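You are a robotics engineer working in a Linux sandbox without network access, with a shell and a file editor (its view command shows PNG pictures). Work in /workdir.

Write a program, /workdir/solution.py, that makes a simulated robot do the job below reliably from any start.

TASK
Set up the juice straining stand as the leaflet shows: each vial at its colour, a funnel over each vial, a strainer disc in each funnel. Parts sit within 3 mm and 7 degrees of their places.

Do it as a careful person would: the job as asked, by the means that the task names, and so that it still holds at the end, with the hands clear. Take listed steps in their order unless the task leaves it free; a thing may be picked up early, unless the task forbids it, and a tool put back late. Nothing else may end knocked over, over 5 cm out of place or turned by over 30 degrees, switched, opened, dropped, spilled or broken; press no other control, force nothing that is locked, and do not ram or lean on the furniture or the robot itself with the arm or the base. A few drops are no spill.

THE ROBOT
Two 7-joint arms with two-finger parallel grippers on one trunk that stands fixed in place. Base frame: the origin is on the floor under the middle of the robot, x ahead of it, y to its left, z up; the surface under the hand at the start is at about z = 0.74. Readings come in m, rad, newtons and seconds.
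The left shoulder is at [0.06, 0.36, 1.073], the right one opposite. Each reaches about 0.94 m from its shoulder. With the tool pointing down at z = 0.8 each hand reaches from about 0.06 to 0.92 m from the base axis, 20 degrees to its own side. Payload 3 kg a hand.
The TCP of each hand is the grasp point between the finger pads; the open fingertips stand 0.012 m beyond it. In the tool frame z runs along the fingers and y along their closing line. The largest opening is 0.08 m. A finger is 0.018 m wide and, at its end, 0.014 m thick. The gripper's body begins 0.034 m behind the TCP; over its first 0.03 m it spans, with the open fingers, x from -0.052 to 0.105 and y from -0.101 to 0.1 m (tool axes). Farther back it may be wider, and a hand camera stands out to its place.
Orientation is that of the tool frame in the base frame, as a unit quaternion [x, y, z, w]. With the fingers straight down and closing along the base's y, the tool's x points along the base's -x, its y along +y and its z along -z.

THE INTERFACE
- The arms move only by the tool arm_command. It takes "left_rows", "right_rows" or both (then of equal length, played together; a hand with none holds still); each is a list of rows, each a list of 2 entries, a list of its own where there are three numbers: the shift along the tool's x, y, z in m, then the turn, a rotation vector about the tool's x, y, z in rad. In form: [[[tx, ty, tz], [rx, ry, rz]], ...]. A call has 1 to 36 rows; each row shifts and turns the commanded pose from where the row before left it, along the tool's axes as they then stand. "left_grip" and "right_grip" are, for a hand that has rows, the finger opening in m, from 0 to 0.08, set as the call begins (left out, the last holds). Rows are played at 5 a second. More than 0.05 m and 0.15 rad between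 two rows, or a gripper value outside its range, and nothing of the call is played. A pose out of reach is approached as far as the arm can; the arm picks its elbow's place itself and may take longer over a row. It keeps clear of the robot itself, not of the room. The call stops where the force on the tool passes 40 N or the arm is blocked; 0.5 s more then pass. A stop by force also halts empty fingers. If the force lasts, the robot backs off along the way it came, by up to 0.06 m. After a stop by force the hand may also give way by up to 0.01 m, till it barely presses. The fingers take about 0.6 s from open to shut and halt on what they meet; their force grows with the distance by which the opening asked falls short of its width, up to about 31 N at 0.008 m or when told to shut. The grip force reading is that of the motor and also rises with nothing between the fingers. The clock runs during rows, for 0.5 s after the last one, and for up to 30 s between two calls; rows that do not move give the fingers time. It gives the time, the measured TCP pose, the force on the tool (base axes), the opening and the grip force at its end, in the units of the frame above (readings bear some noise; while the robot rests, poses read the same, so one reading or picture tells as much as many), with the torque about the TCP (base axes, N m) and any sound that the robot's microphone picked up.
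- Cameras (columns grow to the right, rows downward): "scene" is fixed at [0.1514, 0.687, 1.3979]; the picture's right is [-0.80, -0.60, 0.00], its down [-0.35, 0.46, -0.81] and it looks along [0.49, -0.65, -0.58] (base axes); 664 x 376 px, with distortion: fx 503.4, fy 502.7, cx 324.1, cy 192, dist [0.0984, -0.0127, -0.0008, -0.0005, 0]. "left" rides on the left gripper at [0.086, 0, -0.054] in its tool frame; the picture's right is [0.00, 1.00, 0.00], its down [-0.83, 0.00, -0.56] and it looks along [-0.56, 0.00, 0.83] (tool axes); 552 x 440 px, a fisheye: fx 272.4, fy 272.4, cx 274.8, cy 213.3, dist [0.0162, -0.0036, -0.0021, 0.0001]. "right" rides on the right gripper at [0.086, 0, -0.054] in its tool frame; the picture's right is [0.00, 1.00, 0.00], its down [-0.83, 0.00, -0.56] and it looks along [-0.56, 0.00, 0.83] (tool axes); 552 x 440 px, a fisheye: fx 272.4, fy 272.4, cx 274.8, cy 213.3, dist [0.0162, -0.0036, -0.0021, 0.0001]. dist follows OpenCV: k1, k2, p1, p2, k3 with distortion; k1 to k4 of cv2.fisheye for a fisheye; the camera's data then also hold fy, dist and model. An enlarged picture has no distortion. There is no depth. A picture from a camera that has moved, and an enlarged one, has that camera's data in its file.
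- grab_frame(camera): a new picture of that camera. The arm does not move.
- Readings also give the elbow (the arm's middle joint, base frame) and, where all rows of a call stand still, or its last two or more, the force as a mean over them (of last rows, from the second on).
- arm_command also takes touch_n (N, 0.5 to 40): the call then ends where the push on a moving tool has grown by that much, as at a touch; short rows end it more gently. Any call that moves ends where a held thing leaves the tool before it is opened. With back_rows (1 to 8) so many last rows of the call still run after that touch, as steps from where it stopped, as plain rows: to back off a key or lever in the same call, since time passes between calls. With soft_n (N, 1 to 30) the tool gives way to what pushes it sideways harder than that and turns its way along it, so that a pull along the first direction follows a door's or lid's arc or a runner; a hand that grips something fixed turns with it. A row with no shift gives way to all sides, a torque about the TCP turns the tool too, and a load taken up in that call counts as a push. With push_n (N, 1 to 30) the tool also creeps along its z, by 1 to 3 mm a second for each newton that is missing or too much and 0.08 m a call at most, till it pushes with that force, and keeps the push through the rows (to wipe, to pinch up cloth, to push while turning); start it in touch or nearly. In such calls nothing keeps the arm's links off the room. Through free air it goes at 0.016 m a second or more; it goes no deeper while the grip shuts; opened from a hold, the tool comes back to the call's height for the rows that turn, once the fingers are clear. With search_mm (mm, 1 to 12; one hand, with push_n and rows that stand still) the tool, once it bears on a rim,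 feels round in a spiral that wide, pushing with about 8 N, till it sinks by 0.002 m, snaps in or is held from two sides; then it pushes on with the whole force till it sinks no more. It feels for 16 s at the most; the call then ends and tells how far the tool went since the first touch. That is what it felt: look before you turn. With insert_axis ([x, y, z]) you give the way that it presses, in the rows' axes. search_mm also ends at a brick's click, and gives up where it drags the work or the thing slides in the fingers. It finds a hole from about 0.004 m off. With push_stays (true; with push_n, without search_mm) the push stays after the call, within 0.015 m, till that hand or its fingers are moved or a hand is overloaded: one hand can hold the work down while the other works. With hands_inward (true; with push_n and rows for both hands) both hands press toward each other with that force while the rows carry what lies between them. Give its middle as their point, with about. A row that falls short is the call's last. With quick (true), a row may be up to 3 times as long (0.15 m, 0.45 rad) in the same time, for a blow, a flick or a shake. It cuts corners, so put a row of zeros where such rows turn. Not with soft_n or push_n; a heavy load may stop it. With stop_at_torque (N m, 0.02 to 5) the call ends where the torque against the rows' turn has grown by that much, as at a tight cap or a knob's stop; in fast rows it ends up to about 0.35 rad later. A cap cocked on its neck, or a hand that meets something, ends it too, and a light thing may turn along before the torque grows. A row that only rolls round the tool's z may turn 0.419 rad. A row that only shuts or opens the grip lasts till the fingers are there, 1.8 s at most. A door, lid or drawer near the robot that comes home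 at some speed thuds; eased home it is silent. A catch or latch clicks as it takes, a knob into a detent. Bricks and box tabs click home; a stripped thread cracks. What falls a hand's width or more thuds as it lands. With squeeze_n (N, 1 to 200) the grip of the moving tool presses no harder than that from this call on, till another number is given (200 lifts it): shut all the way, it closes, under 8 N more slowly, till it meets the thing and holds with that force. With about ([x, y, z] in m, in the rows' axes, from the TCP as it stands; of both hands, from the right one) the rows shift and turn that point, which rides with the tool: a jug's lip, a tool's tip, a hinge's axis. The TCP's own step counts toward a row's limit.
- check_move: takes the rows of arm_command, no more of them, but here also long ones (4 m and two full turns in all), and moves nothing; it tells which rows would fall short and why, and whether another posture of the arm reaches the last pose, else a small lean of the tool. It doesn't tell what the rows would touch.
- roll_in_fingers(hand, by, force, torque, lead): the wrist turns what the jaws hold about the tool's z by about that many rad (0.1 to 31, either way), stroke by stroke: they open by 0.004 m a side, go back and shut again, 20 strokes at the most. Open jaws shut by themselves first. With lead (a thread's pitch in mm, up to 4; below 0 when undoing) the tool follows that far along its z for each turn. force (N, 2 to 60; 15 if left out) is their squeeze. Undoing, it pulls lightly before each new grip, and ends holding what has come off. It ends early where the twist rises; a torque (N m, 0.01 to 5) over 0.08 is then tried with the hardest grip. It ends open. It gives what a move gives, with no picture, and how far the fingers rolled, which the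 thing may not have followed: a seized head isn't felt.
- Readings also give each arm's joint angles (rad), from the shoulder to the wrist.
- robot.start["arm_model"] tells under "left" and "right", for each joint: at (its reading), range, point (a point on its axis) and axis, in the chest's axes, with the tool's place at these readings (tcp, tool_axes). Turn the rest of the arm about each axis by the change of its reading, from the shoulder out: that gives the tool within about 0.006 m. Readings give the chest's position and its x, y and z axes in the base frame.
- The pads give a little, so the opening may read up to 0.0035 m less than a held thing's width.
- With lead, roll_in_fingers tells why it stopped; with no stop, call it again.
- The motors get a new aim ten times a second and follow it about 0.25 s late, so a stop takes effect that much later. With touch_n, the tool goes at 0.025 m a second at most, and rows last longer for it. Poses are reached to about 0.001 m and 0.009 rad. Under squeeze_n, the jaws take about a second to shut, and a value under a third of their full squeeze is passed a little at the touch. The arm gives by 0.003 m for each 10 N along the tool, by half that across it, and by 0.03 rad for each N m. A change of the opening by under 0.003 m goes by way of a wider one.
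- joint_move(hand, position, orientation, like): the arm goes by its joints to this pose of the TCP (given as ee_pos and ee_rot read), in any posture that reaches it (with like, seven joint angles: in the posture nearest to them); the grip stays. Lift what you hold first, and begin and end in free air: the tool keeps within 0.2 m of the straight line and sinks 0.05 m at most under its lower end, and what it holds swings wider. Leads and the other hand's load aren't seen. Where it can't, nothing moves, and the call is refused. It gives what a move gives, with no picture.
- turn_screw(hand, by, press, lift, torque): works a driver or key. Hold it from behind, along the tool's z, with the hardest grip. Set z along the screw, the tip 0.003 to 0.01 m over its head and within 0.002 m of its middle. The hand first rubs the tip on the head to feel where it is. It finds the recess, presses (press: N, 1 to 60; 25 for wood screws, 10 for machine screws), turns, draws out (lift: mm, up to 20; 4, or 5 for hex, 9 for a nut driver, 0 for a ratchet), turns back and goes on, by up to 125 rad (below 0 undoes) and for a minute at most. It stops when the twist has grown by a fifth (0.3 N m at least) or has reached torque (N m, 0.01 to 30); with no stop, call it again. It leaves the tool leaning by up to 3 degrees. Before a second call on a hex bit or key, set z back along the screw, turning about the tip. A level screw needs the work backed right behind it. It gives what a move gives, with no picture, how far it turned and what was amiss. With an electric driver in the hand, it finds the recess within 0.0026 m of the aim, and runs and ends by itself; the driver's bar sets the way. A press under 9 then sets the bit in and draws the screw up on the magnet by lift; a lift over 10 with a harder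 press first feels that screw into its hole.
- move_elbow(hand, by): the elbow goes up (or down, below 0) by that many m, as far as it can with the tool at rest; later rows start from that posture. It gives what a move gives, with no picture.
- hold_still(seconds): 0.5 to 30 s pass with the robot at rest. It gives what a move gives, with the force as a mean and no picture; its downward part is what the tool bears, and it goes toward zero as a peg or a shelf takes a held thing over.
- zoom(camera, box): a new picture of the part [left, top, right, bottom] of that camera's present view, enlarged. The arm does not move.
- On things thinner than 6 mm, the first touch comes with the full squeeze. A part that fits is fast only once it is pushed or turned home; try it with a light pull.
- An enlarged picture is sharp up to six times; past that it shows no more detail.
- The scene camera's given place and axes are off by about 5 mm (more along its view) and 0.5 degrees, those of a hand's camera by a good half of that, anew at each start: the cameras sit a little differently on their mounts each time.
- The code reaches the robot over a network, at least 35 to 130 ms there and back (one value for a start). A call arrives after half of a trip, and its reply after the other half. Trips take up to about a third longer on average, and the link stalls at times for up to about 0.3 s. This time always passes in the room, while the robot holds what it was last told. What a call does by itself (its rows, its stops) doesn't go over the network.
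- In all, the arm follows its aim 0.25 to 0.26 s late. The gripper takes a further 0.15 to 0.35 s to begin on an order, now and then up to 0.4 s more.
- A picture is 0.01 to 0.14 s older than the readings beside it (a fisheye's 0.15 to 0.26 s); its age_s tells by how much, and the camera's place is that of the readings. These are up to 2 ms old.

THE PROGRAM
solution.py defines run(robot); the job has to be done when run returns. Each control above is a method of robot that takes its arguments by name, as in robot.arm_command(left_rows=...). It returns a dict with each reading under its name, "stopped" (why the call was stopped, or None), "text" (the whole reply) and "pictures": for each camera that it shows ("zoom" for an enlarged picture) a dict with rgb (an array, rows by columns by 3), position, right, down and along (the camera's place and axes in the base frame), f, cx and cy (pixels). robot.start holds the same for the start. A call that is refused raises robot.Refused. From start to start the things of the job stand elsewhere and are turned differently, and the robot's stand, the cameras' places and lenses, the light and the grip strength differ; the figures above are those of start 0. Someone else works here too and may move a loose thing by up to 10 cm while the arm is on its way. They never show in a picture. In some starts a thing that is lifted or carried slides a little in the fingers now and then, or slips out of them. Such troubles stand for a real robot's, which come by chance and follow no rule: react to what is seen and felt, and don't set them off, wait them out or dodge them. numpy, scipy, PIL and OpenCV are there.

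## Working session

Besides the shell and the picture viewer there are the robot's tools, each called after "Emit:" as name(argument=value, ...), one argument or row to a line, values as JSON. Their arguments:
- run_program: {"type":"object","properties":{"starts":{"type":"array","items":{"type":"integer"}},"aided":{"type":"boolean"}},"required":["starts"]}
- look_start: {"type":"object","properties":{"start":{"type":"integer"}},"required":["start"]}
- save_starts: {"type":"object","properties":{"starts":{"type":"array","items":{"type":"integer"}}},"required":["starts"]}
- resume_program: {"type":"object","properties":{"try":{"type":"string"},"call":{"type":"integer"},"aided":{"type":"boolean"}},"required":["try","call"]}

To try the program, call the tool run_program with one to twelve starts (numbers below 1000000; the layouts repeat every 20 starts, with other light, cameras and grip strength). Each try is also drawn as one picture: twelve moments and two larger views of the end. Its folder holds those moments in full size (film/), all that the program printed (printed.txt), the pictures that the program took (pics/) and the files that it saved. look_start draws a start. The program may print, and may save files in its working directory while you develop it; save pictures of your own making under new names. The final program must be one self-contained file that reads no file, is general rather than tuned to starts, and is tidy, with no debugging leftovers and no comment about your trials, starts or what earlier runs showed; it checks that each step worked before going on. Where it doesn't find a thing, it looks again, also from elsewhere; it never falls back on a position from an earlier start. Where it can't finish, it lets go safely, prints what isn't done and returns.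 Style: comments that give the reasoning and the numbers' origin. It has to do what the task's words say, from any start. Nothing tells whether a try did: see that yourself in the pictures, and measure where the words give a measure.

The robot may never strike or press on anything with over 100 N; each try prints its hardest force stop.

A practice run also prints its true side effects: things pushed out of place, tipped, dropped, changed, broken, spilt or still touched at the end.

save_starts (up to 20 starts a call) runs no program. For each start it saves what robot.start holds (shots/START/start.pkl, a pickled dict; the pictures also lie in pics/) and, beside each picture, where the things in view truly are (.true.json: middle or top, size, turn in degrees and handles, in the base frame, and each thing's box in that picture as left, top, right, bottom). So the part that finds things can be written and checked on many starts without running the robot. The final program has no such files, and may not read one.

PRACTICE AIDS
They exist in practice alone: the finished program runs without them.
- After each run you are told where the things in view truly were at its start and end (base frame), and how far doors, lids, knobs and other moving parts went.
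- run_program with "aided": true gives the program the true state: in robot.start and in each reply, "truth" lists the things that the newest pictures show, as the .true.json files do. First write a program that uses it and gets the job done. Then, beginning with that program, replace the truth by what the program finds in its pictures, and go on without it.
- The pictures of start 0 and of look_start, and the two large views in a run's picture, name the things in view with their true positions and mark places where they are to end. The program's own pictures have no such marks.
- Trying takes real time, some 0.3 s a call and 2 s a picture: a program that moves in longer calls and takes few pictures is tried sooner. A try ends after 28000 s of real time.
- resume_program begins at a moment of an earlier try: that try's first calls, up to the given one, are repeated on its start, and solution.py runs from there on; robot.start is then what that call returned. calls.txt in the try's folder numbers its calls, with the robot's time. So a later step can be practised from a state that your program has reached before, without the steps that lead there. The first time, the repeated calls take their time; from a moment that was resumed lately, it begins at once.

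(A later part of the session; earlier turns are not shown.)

View /workdir/runs/030_start307/film.png

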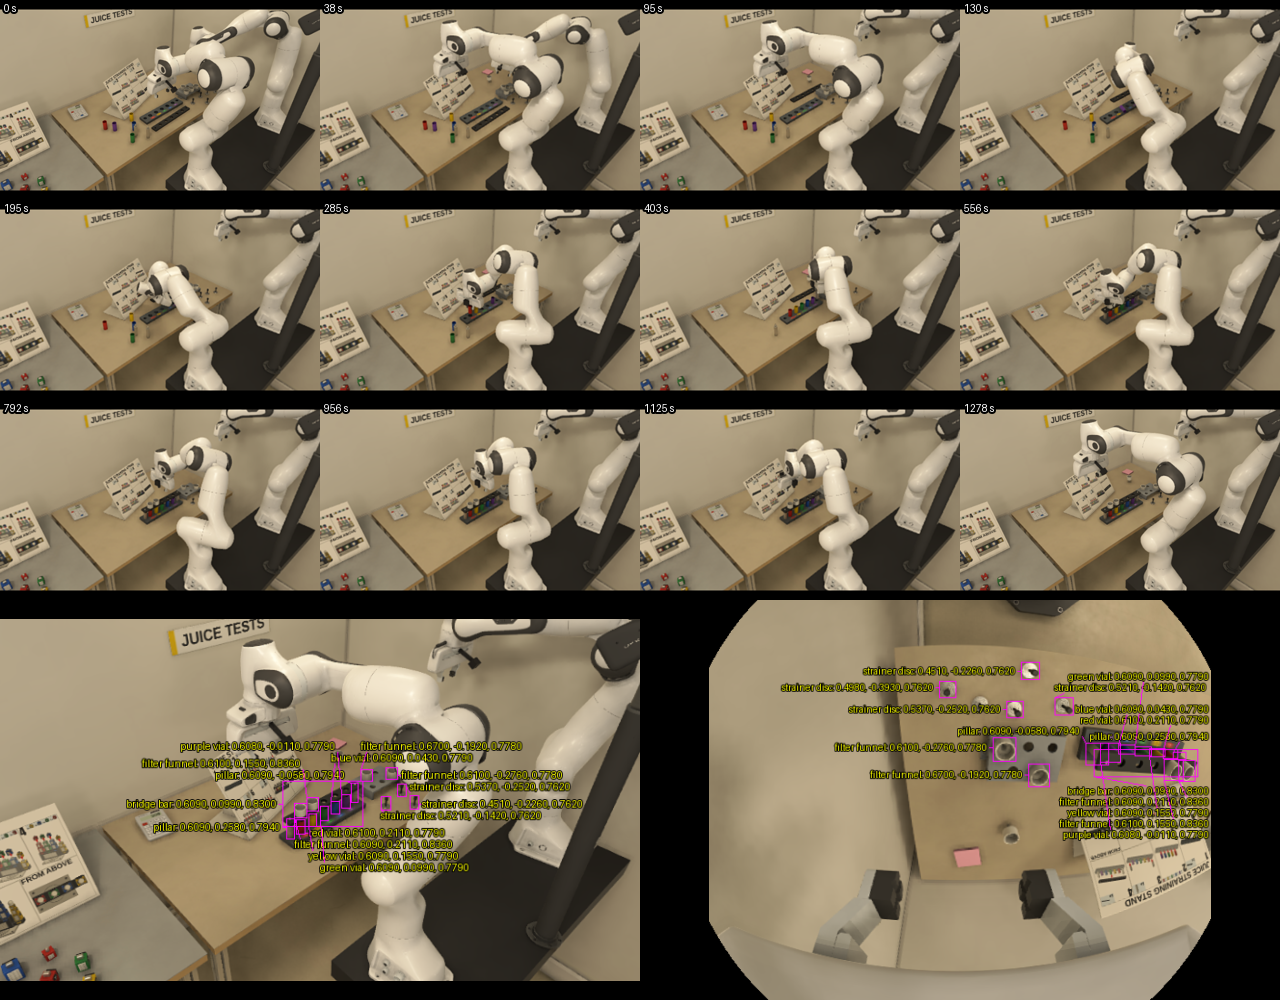

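```bash
cd /workdir; cat src/f_job.py
```

```text
# ---------------------------------------------------------------------------------------------
# The job

# The first views, as x and y from the base's middle, yaw and tilt; y and yaw are mirrored for
# the right hand. This close to the base the hand stays in front of the leaflet.
SURVEY = ((0, 0.16, -70, 10), (-0.06, 0.04, 0, 20), (-0.06, 0.36, 0, 25), (0.04, 0.38, 0, 0),
          (0.03, 0.25, 70, 10))
SLIDING = 0.0007 * UP  # a part is shifted in its seat so far off the floor


class Job:
    def __init__(self, robot):
        self.robot, self.bench = robot, Bench()
        self.arms = [Arm(robot, 'left'), Arm(robot, 'right')]
        self.arm = None  # the arm at work; the other one rests
        self.hold = None  # how it holds a part, while it does
        self.scene = None  # where the last part was handled
        self.failed = []  # tool poses at which a pick failed
        self.refuted = []  # guesses that a close look has ruled out
        self.regrips = 0  # of discs in their funnels

    def room(self):
        return Room(self.bench, self.bench.things, lenient=True)

    # Getting about with an empty hand

    def travel(self, arm, target):
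        """Goes there over everything that may stand on the table; False if there is no way."""
        room, hand = self.room(), hand_solid(arm.width)
        routed = room.gap(hand, target) >= ROOMY and room.route(
            arm, arm.joints, arm.tool, target, hand, floor=TABLE + 0.14)
        if routed:
            self.use(arm)
            if arm.can_follow(routed[0]):
                arm.follow(routed[0])
                return True
        return False

    def rise(self, target, step=0.025):
        """Goes straight up where no way has been planned, which may swing the elbow outward."""
        arm = self.arm
        if self.room().admits(arm, arm.joints, glide(arm.tool, target)) is None:
            arm.tuck_elbow()
        arm.follow(glide(arm.tool, target, step))

    def park(self):
        arm = self.arm
        if arm:
            rest = arm.rest(self.bench.wall)
            if not self.travel(arm, rest):
                # A move by the joints may sink by 0.05 m, and still has to pass over the parts.
                self.rise(at_height(arm.tool, LOOKOUT + 0.05))
                if not arm.take_posture(rest, arm.home):
                    raise Trouble(f'the {arm.name} arm finds no way to its rest')
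            self.tidy_posture()
        self.arm = None

    def use(self, arm):
        if arm is not self.arm:
            self.park()
            self.arm = arm

    def tidy_posture(self):
        """The elbow drifts from move to move, and would in time reach the wall or a stop."""
        arm, wall = self.arm, self.bench.wall
        if arm and arm.better_posture(wall) is not None:
            clear = at_height(arm.tool, LOOKOUT + 0.01)
            if arm.tool[2, 3] > LOOKOUT or self.travel(arm, clear):
                if (joints := arm.better_posture(wall)) is not None:
                    arm.take_posture(arm.tool, joints)

    # Looking

    def survey(self):
        """Finds the base, takes views all round it and sets the cameras right on its outline."""
        bench = self.bench
        views = [View(self.robot.start['pictures'][arm.name], arm.mount, arm.width)
                 for arm in self.arms]
        lookouts = [(arm, x) for x in (0.45, 0.65) for arm in self.arms]
        while not (base := find_base(views, (0.25, -0.4), (0.95, 0.4))):  # all within reach
            if not lookouts:
                raise Trouble('the base is not to be seen')
            arm, x = lookouts.pop(0)
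            arm.follow(glide(arm.tool, pose(tool_turn(0, 15), (x, 0.2 * arm.side, 1.06)), 0.04))
            views.append(arm.look())
        bench.base, bench.origin, (x, y, _) = base, base.middle, base.middle
        left, right = self.arms
        right.follow(glide(right.tool, right.rest(bench.wall), 0.04), OPEN)
        for arm in (left, right):
            self.use(arm)
            for dx, dy, yaw, tilt in SURVEY:
                target = pose(tool_turn(arm.side * yaw, tilt),
                              (max(x + dx, 0.4), y + arm.side * dy, LOOKOUT))
                arm.follow(glide(arm.tool, target, 0.04), OPEN)
                views.append(arm.look())
            # From 0.2 m, 30 px take in a camera that sits 0.02 m off its reported place.
            own = [view for view in views if view.mount is arm.mount]
            fit(base, STANDING, own, reaches=(30, 24, 20, 16, 16, *WIDE, *WIDE), mount=arm.mount)
            if match(base, own)[0] < FOUND:
                raise Trouble(f'the views of the {arm.name} camera do not agree')
        bench.read_labels(views)
        return views

    def look_at(self, spot, count, heading=0.0):
        """Up to so many views of the spot: along the heading, against it, then from the sides."""
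        views = []
        self.tidy_posture()
        for bearing in np.degrees(heading) + np.array([0, 180, 90, -90, 45, -45]):
            # From 0.24 m up the fingertips stay over all parts; 0.14 m aside shows their flanks.
            eye = spot + turn(np.radians(bearing) * UP) @ (-0.14, 0, 0.24)
            arms = sorted(self.arms, key=lambda arm: arm is not self.arm)
            # A hand that cannot face the spot has it in view with the camera straight down.
            for arm, (veer, tilt) in product(arms, ((0, 4), (50, 15), (-50, 15), (100, 34),
                                                    (-100, 34))):
                rotation = tool_turn(bearing + veer, tilt)
                target = pose(rotation, eye - rotation @ CAMERA[:3, 3])
                if np.isfinite(strain(arm, target)) and self.travel(arm, target):
                    views.append(arm.look())
                    break
            if len(views) == count:
                break
        return views

    def examine(self, guess):
        """Looks at a guess from close by and from several sides; takes in what it finds there."""
        bench = self.bench
        views = self.look_at(guess.middle, 3, np.arctan2(guess.axis[1], guess.axis[0]))
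        part, score = bench.identify(guess, views) if len(views) > 1 else (guess, 0)
        if score > FOUND:
            part.settle()
            bench.admit(part, views)
        if part not in bench.parts:
            self.refuted.append(guess)
        return views

    def find_parts(self, views):
        """Takes in what plainly stands upright, then examines the best guesses for the rest."""
        bench = self.bench
        bench.find_upright(views)
        for on_table in (True, False):
            # What fell is more likely near where it was handled: 0.1 m weighs like 0.02 of match.
            ranked = sorted(bench.suspects(views, on_table), key=lambda pair: -pair[1] + (
                0 if self.scene is None else 0.2 * np.linalg.norm(pair[0].middle - self.scene)))
            refuted = len(self.refuted)
            for guess, score in ranked:
                new = all(np.linalg.norm(guess.middle - other.middle) > 0.025
                          for other in self.refuted + bench.parts)
                if (new and score > THERE and guess.shape in bench.lacking()
                        and len(self.refuted) < refuted + 3):
                    views += self.examine(guess)

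    def take_stock(self, views):
        """Looks where the last part was handled and, while things are lacking, ever more widely."""
        bench, self.refuted = self.bench, []
        tour = [bench.base.middle + (dx, dy, 0) for dy in (-0.38, 0, 0.38) for dx in (-0.06, 0.16)]
        first = [] if self.scene is None else [np.r_[self.scene[:2], TABLE + 0.02]]
        tour.sort(key=lambda place: sum(np.linalg.norm(place - spot) for spot in first))
        for places, count in ((first, 3), (tour[:2], 2), (tour[2:], 2)):
            for place in places:
                views += self.look_at(place, count)
            if views:
                bench.find_fixtures(views)
                bench.review(views, 0.4)
                self.find_parts(views)
                if bench.complete():
                    if self.scene is None:
                        bench.at_first = Search(views, [copy(thing) for thing in bench.things])
                    return

    def inspect(self):
        """Looks along the whole stand and checks that every part is still in its place.

        With all the base in view, this also tells to 0.3 mm how the upper parts stand to it.
        """
        bench = self.bench
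        views = [view for y in (-0.09, 0.09)
                 for view in self.look_at(apply(bench.base.at, np.array([0, y, 0.04])), 1)]
        bench.refit(bench.base, views)
        gone = bench.review(views, 0.4)
        if gone:
            self.scene = gone[0].middle
            raise Trouble(f'a {gone[0].shape.name} is not where it was')
        for part in bench.placed(BAR) + bench.placed(FUNNEL) + bench.placed(DISC):
            bench.refit(part, views)

    # Handling one part

    def choose(self, tasks):
        """The best plan that the robot agrees to, or None. An arm it keeps refusing is left out."""
        self.tidy_posture()
        arms = list(self.arms)
        while arms:
            refused = []
            for plan in islice(plans(self.bench, arms, tasks, self.failed), 8):
                self.use(plan.arm)
                if plan.arm.can_follow(plan.path):
                    return plan
                refused.append(plan.arm)
            if len(refused) < 8:
                break
            arms.remove(max(arms, key=refused.count))
        return None

    def reach(self, arm, part, approach, opening, planned):
        """Takes a last look at the part, then lowers the fingers to the planned pose beside it."""
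        self.scene, before = part.middle, Thing(part.shape, part.at)
        arm.follow(approach, opening)
        gone = self.bench.review([arm.look()], 0.3)
        if gone or np.linalg.norm(part.middle - before.middle) > 0.006:
            self.scene = gone[0].middle if gone else self.scene
            raise Trouble(f'a {(gone or [part])[0].shape.name} is not where it was')
        target = shifted(part.at @ np.linalg.inv(before.at) @ planned, arm.bias)
        self.failed.append(target)  # till it has worked
        arm.follow(glide(arm.tool, withdrawn(target, 0.035)))
        arm.feel(target, 0.005, 6)
        self.bench.forget(part)  # from here on it may have moved
        if not arm.is_at(target, 0.005, 0.05):
            raise Trouble(f'the fingers met something on their way down to the {part.shape.name}')
        return target

    def push(self, part):
        """Pushes a part to where the hand has room and finds it again; False if there is no way."""
        self.tidy_posture()
        ways = pushes(self.bench, self.arms, part, self.failed)
        for arm, approach, start, end in islice(ways, 12):
            self.use(arm)
            if arm.can_follow(approach + glide(approach[-1], start) + glide(start, end)):
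                stroke = (end - start)[:3, 3]
                start = self.reach(arm, part, approach, 0, start)
                arm.feel(shifted(start, stroke), 0.004, 6)  # the bar, the heaviest, weighs 2.4 N
                self.scene = part.middle + (arm.tool - start)[:3, 3]
                arm.follow(glide(arm.tool, shifted(arm.tool, -0.004 * unit(stroke))))
                self.let_go()
                self.take_stock([])
                return True
        return False

    def pick(self, plan):
        arm, hold = plan.arm, plan.hold
        target = self.reach(arm, hold.part, plan.approach, hold.opening, plan.pick)
        if hold.part.bearer:  # or the closing pads would drag what bears it aside
            arm.settle(target)
        arm.grip(0)
        # The pads centre the part between them; along them it stays where it stood.
        offset = into(arm.tool, target[:3, 3]) * [1, 0, 1]
        hold.local = hold.local @ pose(position=-offset)
        self.hold = hold
        self.check_grip()
        if plan.draw.any():
            arm.follow(glide(arm.tool, shifted(arm.tool, plan.draw), 0.004))
        self.failed.pop()

    def holding(self):
        """The pads give by up to 3.5 mm, so the opening reads that much less than the part."""
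        return self.hold is not None and -0.0045 < self.arm.width - self.hold.width < 0.003

    def check_grip(self):
        if not self.holding():
            raise Trouble(f'the fingers do not hold the {self.hold.part.shape.name}')

    def way_to(self, seat):
        arm, hold, room = self.arm, self.hold, self.room()
        return hold.carry(room, arm, arm.joints, arm.tool, seat, hold.deliveries(room, seat))

    def carry(self, seat):
        path = self.way_to(seat)
        if not path:
            raise Trouble(f'there is no free way for the {self.hold.part.shape.name}')
        try:
            self.arm.follow(path)
        finally:
            self.scene = self.arm.tool[:3, 3]
        self.check_grip()

    def measure_held(self, view):
        """Where the part is in the fingers. It may have slid along the pads or swung between them.

        Seen along its axis a part looks much the same after a swing, so the likelier pose wins:
        a slide of 0.01 m or a swing of 10 degrees has to earn 0.05 of match.
        """
        hold, axes = self.hold, view.tool[:3, :3]
        before, tried = Thing(hold.part.shape, view.tool @ np.linalg.inv(hold.local)), []
        slides = list(np.outer((0, 0.008, -0.008, 0.016), -axes[2]))  # by its weight
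        if before.shape is BAR:  # or lengthwise, here by up to half the way from hole to hole
            slides += list(np.outer((0.014, -0.014, 0.028, -0.028), hold.local[1, :3]))
        others = product(product((-0.007, 0, 0.007), [0], (-0.008, 0, 0.008, 0.016, 0.024)),
                         range(-36, 37, 9))
        for slips in (product(slides, (0, -9, 9)), others):
            for slide, swing in slips:
                rotation = turn([0, np.radians(swing), 0])
                slip = pose(rotation, slide + PAD_MIDDLE * (UP - rotation[:, 2]))
                for play in (0.2,) if swing else (0.2, 0.001):
                    guess = Thing(before.shape, view.tool @ slip @ np.linalg.inv(hold.local))
                    fit(guess, freedom((0.004, 0.0004, 0.006), (0.015, play, 0.015), axes), [view],
                        reaches=WIDE)
                    between_pads = guess.distance(apply(view.tool, PAD_MIDDLE * UP)) < 0.01
                    score = match(guess, [view])[0] * between_pads
                    tried.append((score - 5 * np.linalg.norm(guess.middle - before.middle)
                                  - 0.3 * angle_between(guess.at, before.at), score, guess))
            _, score, best = max(tried, key=lambda entry: entry[0])
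            if score > 0.55:
                break
        if score < 0.3:
            raise Trouble(f'the {hold.part.shape.name} is not to be seen in the fingers')
        if best.shape is BAR:  # only the resting hand has its ends in sight
            resting = next(arm for arm in self.arms if arm is not self.arm)
            count_holes(best, resting.look(), [Thing(hand_solid(hold.width), view.tool)])
        hold.part.at, hold.local = best.at, np.linalg.inv(best.at) @ view.tool

    def aim(self, seat):
        """Looks at the held part and its seat in one picture, so that the camera's errors cancel.

        Returns the tool pose, in the terms of the arm's readings, that puts the part in the seat.
        """
        arm, part, bench = self.arm, self.hold.part, self.bench
        view = arm.look()
        if seat.bearer.shape is FUNNEL:  # its rim could pass for the disc's
            part.at = view.tool @ np.linalg.inv(self.hold.local)
            bench.refit(seat.bearer, [view], [part])
            self.measure_held(view.ignoring(seat.bearer))
        else:
            self.measure_held(view)
        if bench.refit(seat.bearer, [view], [part]) is False:
            self.scene = seat.at[:3, 3]
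            raise Trouble(f'the {seat.bearer.shape.name} is not where it was')
        return seat.straighten(part) @ np.linalg.inv(part.at) @ arm.tool

    def insert(self, seat, target):
        """Lowers the part by touch. True if it comes to rest at the seat's depth."""
        arm, play = self.arm, 0.002 if seat.depth else 0.005  # the table has no rim to catch on

        def high():
            self.check_grip()
            return arm.tool[2, 3] - target[2, 3] > play

        above, below = (shifted(target, z * UP) for z in (seat.depth + 2 * play, -2 * play))
        arm.feel(above, 0.004, 4)
        if not arm.is_at(above, 0.004, 0.05):
            return False
        arm.settle(above)
        # The arm stops 0.25 s late; rows of 1.5 mm keep that to 2 mm, or some 6 N. A part that
        # rubs on the wall of its hole needs the firmer push; one on the rim needs the search.
        for force in (3, 6):
            if high():
                arm.feel(below, 0.0015, force)
        if high() and seat.depth and seat.shape is not BAR:
            arm.command([STILL] * 5, push_n=6, search_mm=3, insert_axis=(-arm.tool[2, :3]).tolist())
        return not high() and arm.tool[2, 3] > target[2, 3] - play and arm.is_at(target, 0.006, 0.1)

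    def centre(self):
        """Shifts a seated part over its hole in the base, or each seat's 1 mm of play would add up.

        The height of a seated part is known, so one picture tells its place to about 1 mm.
        """
        arm, part, bench = self.arm, self.hold.part, self.bench
        if bench.refit(part, [arm.look()]):
            arm.settle(shifted(arm.tool, SLIDING - np.clip(bench.off_centre(part), -0.002, 0.002)))

    def place(self, seat):
        arm, hold, bench = self.arm, self.hold, self.bench
        self.carry(seat)
        for _ in range(5):
            target = self.aim(seat)
            hover = shifted(target, (seat.depth + HOVER) * UP)
            roomy = self.room().gap(hand_solid(hold.opening), target) > TIGHT
            if not roomy or not arm.is_at(hover, 0.02, 0.1):  # the part has slipped by much
                self.carry(seat)
            elif self.insert(seat, target):
                break
            else:
                arm.follow(glide(arm.tool, at_height(arm.tool, hover[2, 3]), 0.008))
        else:
            raise Trouble(f'the {hold.part.shape.name} does not go into its place')
        part = hold.part
        part.at = target @ np.linalg.inv(hold.local)
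        part.at = seat.outcome(seat.straighten(part))
        bench.take_in(part)
        if part.bearer:
            self.centre()
        self.release(seat)

    def release(self, seat):
        """Lets go of the part in its seat and sees that it stays there, the right way up."""
        arm, part, bench = self.arm, self.hold.part, self.bench
        self.let_go()
        views = [arm.look()]
        if part.shape is VIAL and openness(part, views, bench.without(part)) < 0.1:
            views += self.look_at(part.middle, 2)  # a slanted hand does not see into it
        bench.refit(seat.bearer, views)
        there = bench.refit(part, views)
        tell_ends(part, views, bench.without(part))
        if there is False or part.bearer and not seat.holds(part):
            bench.forget(part)
            raise Trouble(f'the {part.shape.name} did not stay in its place')

    def let_go(self):
        """Opens the fingers a little and draws the hand up."""
        arm = self.arm
        if self.hold:
            arm.grip(min(OPEN, max(arm.width, self.hold.width) + 2 * FINGER_GAP))
        self.hold = None
        if arm.tool[2, 3] < LOOKOUT - 0.02:
            self.rise(withdrawn(arm.tool, 0.045), 0.012)

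    def move(self, tasks):
        """Carries out one of the tasks. False if there is no plan for any."""
        plan = self.choose(tasks) if tasks else None
        if plan:
            self.pick(plan)
            self.place(plan.seat)
        return plan is not None

    # The order of work

    def set_aside(self, part):
        """Moves the part to where it can go on from: upright, or else laid down in a better way."""
        bench = self.bench
        if can_be_picked(Room(bench, bench.without(part)), self.arms, part):
            for lying in (False, True) if part.lean > LYING and part.shape.leans else (False,):
                seats = stepping_stones(bench, self.arms, part, lying)
                while some := list(islice(seats, 8)):  # it takes long to work them all out
                    if self.move([(part, seat) for seat in some]):
                        return True
        return False

    def clear_the_way(self, step):
        """Moves aside a later step's part that the stand would hem in; False if there is none."""
        bench = self.bench
        for shape in STEPS[STEPS.index(step) + 1:]:
            for part in bench.loose(shape):
                if bench.base.distance(part.cloud).min() < 0.11 and not part.vetted:
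                    part.vetted, later = True, bench.as_built_up_to(part)
                    plan = next(plans(later, self.arms, [(part, later.seats(shape)[0])], tries=30),
                                None)
                    if (not plan or plan.gap < 0.006) and self.set_aside(part):
                        return True
        return False

    def advance(self, step):
        """Puts one part of this step in its place, or moves one to where that will be possible."""
        bench = self.bench
        loose = bench.loose(step)
        # Lying parts need a slanted hand at the stand, so they go first, while there is room.
        for parts in ([part for part in loose if part.lean > LYING],
                      [part for part in loose if part.lean <= LYING]):
            if self.move(bench.tasks(parts)) or any(map(self.set_aside, parts)):
                return
        if not any(map(self.push, loose)):
            raise Trouble(f'there is no way to get a {step.name} to its place')

    def true_up(self):
        """Grips the discs again that came to rest too far aside, and shifts each over its hole.

        With four seats under it a disc has 3.7 mm of play, any other part 2.2 mm at most. Up to
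        1.8 mm leaves 1.2 mm of the allowance for the error of measuring. False if none was shifted.
        """
        bench, before = self.bench, self.regrips
        for seat, part in product(bench.seats(DISC), bench.placed(DISC)):
            offset = bench.off_centre(part)
            if (seat.bearer is part.bearer and np.linalg.norm(offset) > 0.0018
                    and self.regrips < 2 * NEEDED[DISC] and (plan := self.choose([(part, seat)]))):
                self.regrips += 1
                self.pick(plan)
                arm, part.at = plan.arm, shifted(part.at, -offset)
                way = (part.at - arm.tool @ np.linalg.inv(plan.hold.local))[:3, 3]
                arm.settle(shifted(arm.tool, way + arm.bias + SLIDING))
                bench.take_in(part)
                self.release(seat)
        return self.regrips > before

    def free_hand(self):
        """Sets down what the hand still holds, if need be right where it is, and lets go."""
        arm, hold = self.arm, self.hold
        arm.read(self.robot.hold_still(seconds=1))  # what fell comes to rest meanwhile
        if self.holding() and not hold.stuck:
            part, hold.stuck = hold.part, True  # should this fail as well, there is no third try
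            part.at = arm.tool @ np.linalg.inv(hold.local)
            for lying in (False, True) if part.shape.leans else (False,):
                if seat := next(filter(self.way_to, self.bench.spare_seats(part, lying)), None):
                    self.place(seat)
                    return
        if hold and arm.width > 0.003:
            arm.feel(at_height(arm.tool, TABLE + 0.012), 0.003, 3)
        self.let_go()

    def undone(self):
        return [shape for shape in STEPS if len(self.bench.placed(shape)) < NEEDED[shape]]

    def work(self):
        bench = self.bench
        views, unsure, begun, setbacks, most = self.survey(), True, STEPS[0], 0, 0
        for _ in range(80):  # 18 parts, and ample room for second tries
            try:
                if unsure:
                    self.free_hand()
                    self.take_stock(views if self.scene is None else [])
                    unsure = False
                if (placed := sum(len(bench.placed(shape)) for shape in STEPS)) > most:
                    setbacks, most = 0, placed
                step = next(iter(self.undone()), None)
                if step is not begun or step is None:
                    self.inspect()
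                    begun = step
                if step is None:
                    if not self.true_up():
                        return
                elif not bench.loose(step):
                    setbacks += 3  # each search has been all over the table
                    raise Trouble(f'a {step.name} is not to be found')
                elif not self.clear_the_way(step):
                    self.advance(step)
            except (Trouble, self.robot.Refused) as trouble:
                unsure, setbacks = True, setbacks + 1
                if setbacks >= 12:  # since the stand last grew
                    raise
                print(f'Taking stock: {trouble}.')
        raise Trouble('the work does not get on')

    def finish(self):
        if self.hold:
            self.hold.stuck = True
            self.free_hand()
        self.park()


def run(robot):
    job = Job(robot)
    for stage in (job.work, job.finish):
        try:
            stage()
        except (Trouble, robot.Refused) as trouble:
            print(f'Stopped: {trouble}.')
    for shape in job.undone():
        print(f'Not done: {NEEDED[shape] - len(job.bench.placed(shape))} x {shape.name}.')
    if not job.undone():
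        print('The stand is set up.')
```

```bash
cd /workdir; cat src/e_plan.py
```

```text
# ---------------------------------------------------------------------------------------------
# Planning

FINGER_GAP = 0.006  # between each open finger and the part: twice the arm's and the camera's error
TIGHT, ROOMY = 0.003, 0.012  # the least distance to other things at a grip, and on the way
SAG = 0.008  # more room under a carried part, which may slide down in the fingers
HOVER = ROOMY + SAG + 0.001  # from so far above the rim of its seat a part is aimed
LOOKOUT = TABLE + 0.21  # at this height the hand passes over all parts
LYING = np.radians(12)  # a part that leans less is straightened by the closing pads
TILTS = (0, 10, -10, 20, -20, 30, -30, 38, -38, 45, -45, 52, -52, 60, -60)


class Room:
    """Tells how far a hand, an arm or a carried part stays from all the rest.

    A plan under way has to survive new measurements, so then it is lenient: it adds 2 mm to
    every distance and lets the joints come nearer to their stops.
    """

    def __init__(self, bench, things, lenient=False):
        self.bench, self.things = bench, things
        self.slack, self.margin = (0.002, 0.06) if lenient else (0.0, 0.15)
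        self.clouds, self.wall = [thing.cloud for thing in things], bench.wall
        self.lows = np.array([cloud.min(0) for cloud in self.clouds]) - ROOMY
        self.highs = np.array([cloud.max(0) for cloud in self.clouds]) + ROOMY

    def gap(self, solid, at, floor=TABLE + 0.001):
        """The distance to the nearest thing, or ROOMY if that is more; 0 if under the floor."""
        corners = apply(at, solid.corners)
        low, high = corners.min(0), corners.max(0)
        if low[2] + self.slack < floor:
            return 0.0
        gap = low[1] - self.wall - 0.008
        for i in np.flatnonzero(((self.lows < high) & (self.highs > low)).all(1)):
            local = into(at, self.clouds[i])
            local = local[(np.abs(local - solid.ball) < solid.extent + ROOMY).all(1)]
            if len(local):
                gap = min(gap, solid.distance(local).min())
                if isinstance(self.things[i].shape, Plate):  # its points lie further apart
                    gap = min(gap, self.things[i].distance(corners).min())
            if gap < -0.002:
                break
        return min(ROOMY, gap + self.slack)

    def cost(self, hand, tool):
        """Small for a roomy pose with the fingers straight down; endless if it is too tight."""
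        tilt = np.degrees(np.arccos(np.clip(-tool[2, 2], -1, 1)))
        gap = self.gap(hand, tool) if tilt < STEEPEST else 0
        if gap <= TIGHT:
            return np.inf
        return 3 * ((ROOMY - gap) / (ROOMY - TIGHT)) ** 2 + (tilt / 45) ** 2

    def admits(self, arm, joints, path):
        """The joint angles at the end of the path if the arm can follow it freely, else None."""
        foreseen = arm.foresee(joints, path, self.margin)
        if foreseen:
            joints, limbs = foreseen
            gap = min(limbs[..., 1].min() - self.wall - ROOMY, limbs[..., 2].min() - TABLE,
                      *(thing.distance(limbs).min() for thing in self.things))
            elbow_gaps = limbs[:, 0, 1] - self.wall
            if (gap + 4 * self.slack > arm.LIMB_RADIUS
                    and elbow_gaps.min() + 4 * self.slack > min(arm.ELBOW_RADIUS, elbow_gaps[0])):
                return joints
        return None

    def route(self, arm, joints, start, end, hand, load=None, floor=TABLE + ROOMY):
        """A path that rises, crosses as low as is roomy and sinks, with the joints at its end.

        From or to a pose high up it crosses on a slope, as the reach is shorter up there. Far
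        out the hand cannot turn, so then it may have to draw back 0.12 m for that.
        load: a carried part's shape and its pose in the tool frame.
        """
        def roomy(tool):
            return self.gap(hand, tool, floor) >= ROOMY and (
                not load or self.gap(load[0], shifted(tool @ load[1], -SAG * UP), floor) >= ROOMY)

        backs = np.array([0.12 * unit((arm.points[0] - tool[:3, 3]) * [1, 1, 0])
                          * (arm.stretch(tool) > 0.65) for tool in (start, end)])
        least = min(TIGHT, self.gap(hand, start) - 0.001)  # it may start in a tight spot
        for draw_back, long_way in product((False, True)[:1 + backs.any()], (False, True)):
            for rise in (0, 0.015, 0.03, 0.045, 0.06, 0.08, 0.11, 0.15, 0.2):
                height = min(max(start[2, 3], end[2, 3]), LOOKOUT) + rise
                a, b = (at_height(tool, max(height, tool[2, 3])) for tool in (start, end))
                c, d = map(shifted, (a, b), draw_back * backs)
                # A repeated pose is a still row, which keeps the arm from cutting the corner.
                across = glide(a, c) + glide(c, d, long_way=long_way) + glide(d, b)
                if not all(map(roomy, across)):
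                    continue
                up, down = glide(start, a), glide(b, end)
                if (all(self.gap(hand, tool) > least for tool in up)
                        and all(self.gap(hand, tool) > TIGHT for tool in down)):
                    low = [low_way(start, [a] + across, roomy)] if load else []
                    for path in low + [up + across]:
                        if (arrived := self.admits(arm, joints, path + down)) is not None:
                            return path + down, arrived
                break
        return None


def low_way(start, across, roomy):
    """A path from start below this crossing, which begins 0.04 m up and rises only where it must.

    Parts stand within 0.04 m of the table's edge, and one that falls from high up bounces far.
    """
    path, height = [start], start[2, 3] + 0.04
    for tool, ahead in zip(across, across[1:]):
        while height < tool[2, 3] and not all(roomy(at_height(near, height - SAG))
                                              for near in (tool, ahead)):
            height += 0.012
        path += glide(path[-1], at_height(tool, min(height, tool[2, 3])), 0.03)
    return path[1:] + glide(path[-1], across[-1])


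def cheapest(options, count):
    """So many of the options, which are tuples that begin with a cost, if that is finite."""
    return sorted((option for option in options if np.isfinite(option[0])),
                  key=lambda option: option[0])[:count]


def swing_between(a, b):
    """The angle between the closing lines of a tool pose and of one or many others."""
    return abs(np.angle((b[..., 0, 1] + 1j * b[..., 1, 1]) / complex(*a[:2, 1])))


class Hold:
    """A way to hold a part: the tool's pose in the part's frame, and the part's width there."""

    def __init__(self, part, local, width):
        self.part, self.local, self.width = part, local, width
        self.opening = min(OPEN, width + 2 * FINGER_GAP)
        self.stuck = False  # whether the part has failed to go to a spare seat as well

    def fits(self):
        """Whether the open hand goes round the part without touching it."""
        cloud = into(self.local, self.part.shape.cloud)
        return hand_solid(self.opening).distance(cloud).min() > TIGHT

    def least_tilt(self, seat):
        """Of the hand with the part in this seat, in degrees."""
        slant, lean = np.arccos(np.clip([-self.local[2, 2], seat.local[2, 2]], -1, 1))
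        return np.degrees(abs(slant - lean))

    def deliveries(self, room, seat):
        """The tool poses with the part in this seat that are not too tight, with their costs."""
        hand = hand_solid(self.opening)
        tools = [at @ self.local for at in spins(self.part.shape, seat.at)]
        return [(cost, tool) for tool in tools if np.isfinite(cost := room.cost(hand, tool))]

    def carry(self, room, arm, joints, start, seat, deliveries):
        """The path from start to above the seat, by the best delivery that works, or None."""
        hand, load = hand_solid(self.width), (self.part.shape, np.linalg.inv(self.local))
        options = [(cost + 0.2 * swing_between(start, tool) + strain(arm, tool), tool)
                   for cost, tool in deliveries]
        for _, place in cheapest(options, 8):
            hover = shifted(place, (seat.depth + HOVER) * UP)
            routed = room.route(arm, joints, start, hover, hand, load)
            down_and_up = glide(hover, place) + glide(place, at_height(place, LOOKOUT))
            if routed and room.admits(arm, routed[1], down_and_up) is not None:
                return routed[0]
        return None


def strain(arm, tool):
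    """A cost for working with the arm nearly straight (0.72 m) or nearly folded (0.21 m), or so
    far across to the other side that it comes near the trunk."""
    stretch, across = arm.stretch(tool), -arm.side * tool[1, 3]
    if not 0.225 < stretch < 0.716 or across > 0.33:
        return np.inf
    return (max(0, stretch - 0.64, 0.29 - stretch) / 0.05) ** 2 + (max(0, across - 0.15) / 0.1) ** 2


def resemblance(tool, others):
    return sum(distance(tool, other) < 0.02 and angle_between(tool, other) < 0.4
               for other in others)


def holds_of(part):
    """Yields a hold's cost, the least that a pick adds to it, the hold and its picks."""
    shape, lean = part.shape, np.degrees(part.lean)
    if isinstance(shape, Plate):
        groups, lifts = [(0, 0, [frame]) for frame in spins(shape, part.at)], (0, 0.004)
    elif np.sin(part.lean) < np.sin(LYING):  # upright or upside down
        groups, lifts = [(0, 180 * round(lean / 180), spins(shape, part.at))], (0,)
    else:  # only a nearly level closing line gets a finger to each side
        lifts = (0, 0.004, 0.008)
        level = turn(np.arctan2(part.axis[1], part.axis[0]) * UP) @ turn([0, part.lean, 0])
        groups = [(abs(roll) / 12, side, [pose(level @ turn(np.radians(spin + roll) * UP),
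                                               part.at[:3, 3])])
                  for spin, side in ((0, lean), (180, -lean)) for roll in (0, 10, -10, 20, -20)]
    for rank, (spot, width) in enumerate(shape.grips):
        hand = hand_solid(Hold(part, None, width).opening)
        for (cost, side, frames), tilt in product(groups, TILTS):
            rotation = tool_turn(90 if isinstance(shape, Plate) else 0, tilt - side)
            local = pose(rotation, spot - PAD_MIDDLE * rotation[:, 2])
            # Near the table the pads go as far above their place as keeps the hand off it.
            least = max(0, TABLE + 0.0015 - apply(frames[0] @ local, hand.corners)[:, 2].min())
            for lift in [least + extra for extra in lifts if least + extra < 0.0085]:
                picks = [shifted(frame @ local, lift * UP) for frame in frames]
                hold = Hold(part, np.linalg.inv(frames[0]) @ picks[0], width)
                yield cost + 0.25 * rank + lift / 0.004, (tilt / 45) ** 2, hold, picks


class Plan:
    """How one arm takes one part to one seat."""

    LOOK = 0.05  # above the pick, the camera has the part and its neighbours in clear view

    def __init__(self, arm, hold, pick, seat, deliveries, cost):
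        self.arm, self.hold, self.pick, self.seat = arm, hold, pick, seat
        self.deliveries, self.cost = deliveries, cost
        self.approach = self.path = self.draw = self.gap = None

    def works(self, room):
        """Works out the paths and tells whether they are all free."""
        arm, part, hand = self.arm, self.hold.part, hand_solid(self.hold.opening)
        above = withdrawn(self.pick, self.LOOK)
        down = glide(above, self.pick, 0.01)
        self.gap = min(room.gap(hand, tool) for tool in down)
        whole = Room(room.bench, room.things + [part])
        if self.gap <= TIGHT or any(whole.gap(hand, tool) <= TIGHT for tool in down):
            return False
        routed = whole.route(arm, arm.joints, arm.tool, above, hand)
        self.draw = self.way_out(room)
        if not routed or self.draw is None:
            return False
        drawn = shifted(self.pick, self.draw)
        down += glide(self.pick, drawn)
        joints = room.admits(arm, routed[1], down)
        carry = joints is not None and self.hold.carry(room, arm, joints, drawn, self.seat,
                                                       self.deliveries)
        if carry:
            self.approach, self.path = routed[0], routed[0] + down + carry
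        return bool(carry)

    def way_out(self, room):
        """How the part has to be drawn out from under or between things before it can rise."""
        part, hand = self.hold.part, hand_solid(self.hold.width)
        if np.sin(part.lean) < np.sin(LYING):  # it may stand in a hole; only what is above counts
            overhead = np.vstack(room.clouds)
            overhead = overhead[overhead[:, 2] > part.cloud[:, 2].max()]
            covered = any(np.any(part.distance(overhead - rise * UP) < 0)
                          for rise in np.arange(0.01, 0.06, 0.01))
            return None if covered else np.zeros(3)
        near = [thing for thing in room.things if thing.distance(part.cloud).min() < 0.06]

        def gaps(offsets):
            points = np.vstack([part.cloud + offset for offset in offsets])
            return np.array([thing.distance(points).min() for thing in near])

        allowed = np.minimum(gaps([0]), 0.001) - 0.0005  # it may touch what it leans on already
        ways = [turn(np.radians(veer) * UP) @ unit(part.axis * [1, 1, 0])
                for veer in (0, 45, -45, 90, -90, 180)] + [part.axis * np.sign(part.axis[2])]
        for length, way, rise in product((0, 0.006, 0.012, 0.024, 0.036), ways, (0.002, 0.008)):
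            draw = length * way + rise * UP
            if (np.all(gaps(np.linspace(0, 1, 7)[:, None] * draw) > allowed)
                    and np.all(gaps(draw + np.arange(0, 0.05, 0.004)[:, None] * UP) > 0.002)
                    and room.gap(hand, shifted(self.pick, draw)) > TIGHT):
                return draw
        return None


def plans(bench, arms, tasks, failed=(), tries=120, budget=np.inf):
    """Yields workable plans for any of the tasks, which are pairs of part and seat, best first.

    A pick costs more for each of the failed ones that it resembles.
    """
    rooms = {part: Room(bench, bench.without(part)) for part, _ in tasks}
    holds = [(cost + seat.cost + least + (tilt / 45) ** 2, cost + seat.cost, hold, picks, seat)
             for part in rooms for cost, least, hold, picks in holds_of(part)
             for seat in (seat for other, seat in tasks if other is part)
             if (tilt := hold.least_tilt(seat)) < seat.steepest]
    holds = sorted((entry for entry in holds if entry[0] < budget), key=lambda entry: entry[0])
    waiting, known = [], {}
    for i, (_, cost, hold, picks, seat) in enumerate(holds):
        room, hand = rooms[hold.part], hand_solid(hold.opening)
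        if hold not in known:
            known[hold] = [(extra + 2 * resemblance(pick, failed), pick) for pick in picks
                           if np.isfinite(extra := room.cost(hand, pick))]
        picks = known[hold] if known[hold] and hold.fits() else []
        key = seat, hold.local.round(4).tobytes()
        if picks and key not in known:
            known[key] = hold.deliveries(room, seat)
        if picks and known[key]:
            tools = np.array([tool for _, tool in known[key]])
            for arm in arms:
                there = np.array([extra + strain(arm, tool) for extra, tool in known[key]])
                for extra, pick in picks:
                    travel = 0.1 * swing_between(pick, arm.tool) + 0.8 * distance(arm.tool, pick)
                    total = (cost + extra + strain(arm, pick) + travel
                             + min(there + 0.2 * swing_between(pick, tools)))
                    if np.isfinite(total):
                        waiting.append(Plan(arm, hold, pick, seat, known[key], total))
        # A plan is tried once no hold that is still to come can give a better one.
        bound = holds[i + 1][0] if i + 1 < len(holds) else np.inf
        waiting.sort(key=lambda plan: -plan.cost)
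        while waiting and waiting[-1].cost <= bound and tries:
            plan, tries = waiting.pop(), tries - 1
            if plan.works(rooms[plan.hold.part]):
                yield plan
        if not tries:
            return


def can_be_picked(room, arms, part):
    """A quick test, which leaves out the ways there and back."""
    return any(np.isfinite(min(strain(arm, pick) for arm in arms))
               and room.gap(hand_solid(hold.opening), pick) > TIGHT and hold.fits()
               for _, _, hold, picks in holds_of(part) for pick in picks)


def stepping_stones(bench, arms, part, lying):
    """Yields spare seats from which the part can go on: to its place or, if it lies, upright."""
    others = [other for other in bench.parts if other is not part]
    for seat in bench.spare_seats(part, lying):
        ghost = copy(part)
        ghost.at = seat.outcome(seat.at)
        if distance(ghost.at, part.at) < 0.02 and ghost.axis @ part.axis > 0.95 and lying:
            continue  # this is how it lies now
        later = bench.as_built_up_to(ghost, others)
        tasks = later.tasks([ghost])
        for spare in later.spare_seats(ghost)[:6 if part.shape is DISC else 3] if lying else ():
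            spare.cost = 2.0  # one more move
            tasks.append((ghost, spare))
        if onward := next(plans(later, arms, tasks, tries=8, budget=6), None):
            seat.cost = onward.cost
            yield seat


def hindrance(room, arms, part):
    """How far the part's good grips are out of easy reach, plus 0.02 m if the hand lacks room."""
    picks = [(max(0, min(abs(arm.stretch(pick) - 0.47) for arm in arms) - 0.215), hold, pick)
             for cost, _, hold, picks in holds_of(part) if cost < 1.2 and hold.fits()
             for pick in picks]
    least = min((excess for excess, _, _ in picks), default=0) + 0.02
    for excess, hold, pick in picks:
        if excess < least and room.gap(hand_solid(hold.opening), pick) > 2 * TIGHT:
            least = excess
    return least


def push_lengths(room, arms, part, way):
    """Useful lengths of a push this way, each with the hindrance that is left after it.

    The part may stop short, so what is left 0.02 m earlier counts half. A round part turns and
    rolls, so only a cylinder is pushed far, along its axis; a push that promises nothing may help.
    """
    (low, high), cloud = room.bench.area, part.cloud
    low, high = np.minimum(low + 0.03, cloud.min(0)[:2]), np.maximum(high - 0.03, cloud.max(0)[:2])
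    allowed = [min(thing.distance(cloud).min(), 0) - 0.002 for thing in room.things]
    left, lengths = [hindrance(room, arms, part)] * 2, []
    to_beat = left[0] - 0.002
    straight = part.shape is BAR or part.shape in (VIAL, PILLAR) and abs(way @ part.axis) > 0.95
    for length in np.arange(1, 26 if straight else 9) / 100:
        moved = cloud + length * way
        if (np.any(moved[:, :2] < low - 0.001) or np.any(moved[:, :2] > high + 0.001) or any(
                thing.distance(moved).min() < gap for thing, gap in zip(room.things, allowed))):
            break
        left.append(hindrance(room, arms, Thing(part.shape, shifted(part.at, length * way))))
        remains = (left[-1] + left[-3]) / 2
        if remains < to_beat or length == 0.03 and part.shape is not BAR:
            lengths.append((length, remains))
            to_beat = min(to_beat, remains - 0.002)
        if length >= 0.03 and not remains:
            break
    return lengths


def push_starts(part, heading):
    """Yields a cost and a pose of the closed hand, 5 mm behind the part and low on it."""
    hand, cloud, (way, across, _) = hand_solid(0), part.cloud, turn(heading * UP).T
    middle = (cloud.min(0) + cloud.max(0)) / 2
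    for veer, tilt, rise, aside in product(range(0, 360, 15), (0, 12, -12, 22, -22, 35, 50),
                                           (0, 0.007, 0.014, 0.021), (0, -0.01, 0.01)):
        tool = pose(tool_turn(np.degrees(heading) + veer, tilt))
        height = cloud[:, 2].min() + 0.003 + rise - apply(tool, hand.corners)[:, 2].min()
        tool[:3, 3] = *(middle + aside * across - 0.008 * tool[:3, 2])[:2], height
        if height + 0.012 * tool[2, 2] < middle[2] + 0.003:  # or the tips would ride over it
            back = 0.25
            while back > 0 and (gaps := hand.distance(into(tool, cloud + back * way))).min() > 1e-3:
                back -= max(gaps.min(), 0.0015)
            # It has to be the fingers that meet it; the hand's body would only brush over it.
            if back > 0 and into(tool, cloud[gaps.argmin()] + back * way)[2] > -0.03:
                skew = np.sin(np.radians(2 * veer)) ** 2  # a flat side of them pushes straightest
                yield 100 * (rise + abs(aside)) + 3 * skew, shifted(tool, -(back + 0.005) * way)


def pushes(bench, arms, part, failed):
    """Yields ways to push a part to where it is easier to pick up: arm, approach, start and end.

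    It goes straight only if pushed at its middle, along or across its length; the rest cost more.
    The base's directions are tried too, since the gaps in which a part gets stuck run that way.
    """
    room, whole, hand = Room(bench, bench.without(part)), Room(bench, bench.things), hand_solid(0)
    along, options = np.angle(complex(*part.at[:2, 1 if isinstance(part.shape, Plate) else 2])), []
    hours = np.arange(12) * np.pi / 6
    for heading in np.r_[along + hours, np.angle(complex(*bench.base.at[:2, 0])) + hours[::3]]:
        way, skew = turn(heading * UP)[:, 0], abs(np.sin(2 * (heading - along)))
        lengths, starts = push_lengths(room, arms, part, way), []
        for cost, start in push_starts(part, heading) if lengths else ():
            cost += room.cost(hand, start) + 3 * resemblance(start, failed) + 2.3 * skew
            starts += [(cost + strain(arm, start) / 2 + distance(arm.tool, start), arm, start)
                       for arm in arms]
        for (cost, arm, start), (length, left) in product(cheapest(starts, 40), lengths):
            end = shifted(start, (length + 0.005) * way)
            cost += (room.cost(hand, end) + strain(arm, end)) / 2 + 10 * length + 250 * left
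            options.append((cost, arm, start, end))
    for _, arm, start, end in cheapest(options, 200):
        above = shifted(start, Plan.LOOK * UP)
        down = glide(above, start, 0.01)
        stroke = glide(start, end, 0.01) + glide(end, shifted(end, Plan.LOOK * UP), 0.01)
        if (all(whole.gap(hand, tool) > TIGHT for tool in down)
                and all(room.gap(hand, tool) > TIGHT for tool in stroke)):
            routed = whole.route(arm, arm.joints, arm.tool, above, hand)
            if routed and room.admits(arm, routed[1], down + stroke) is not None:
                yield arm, routed[0], start, end
```

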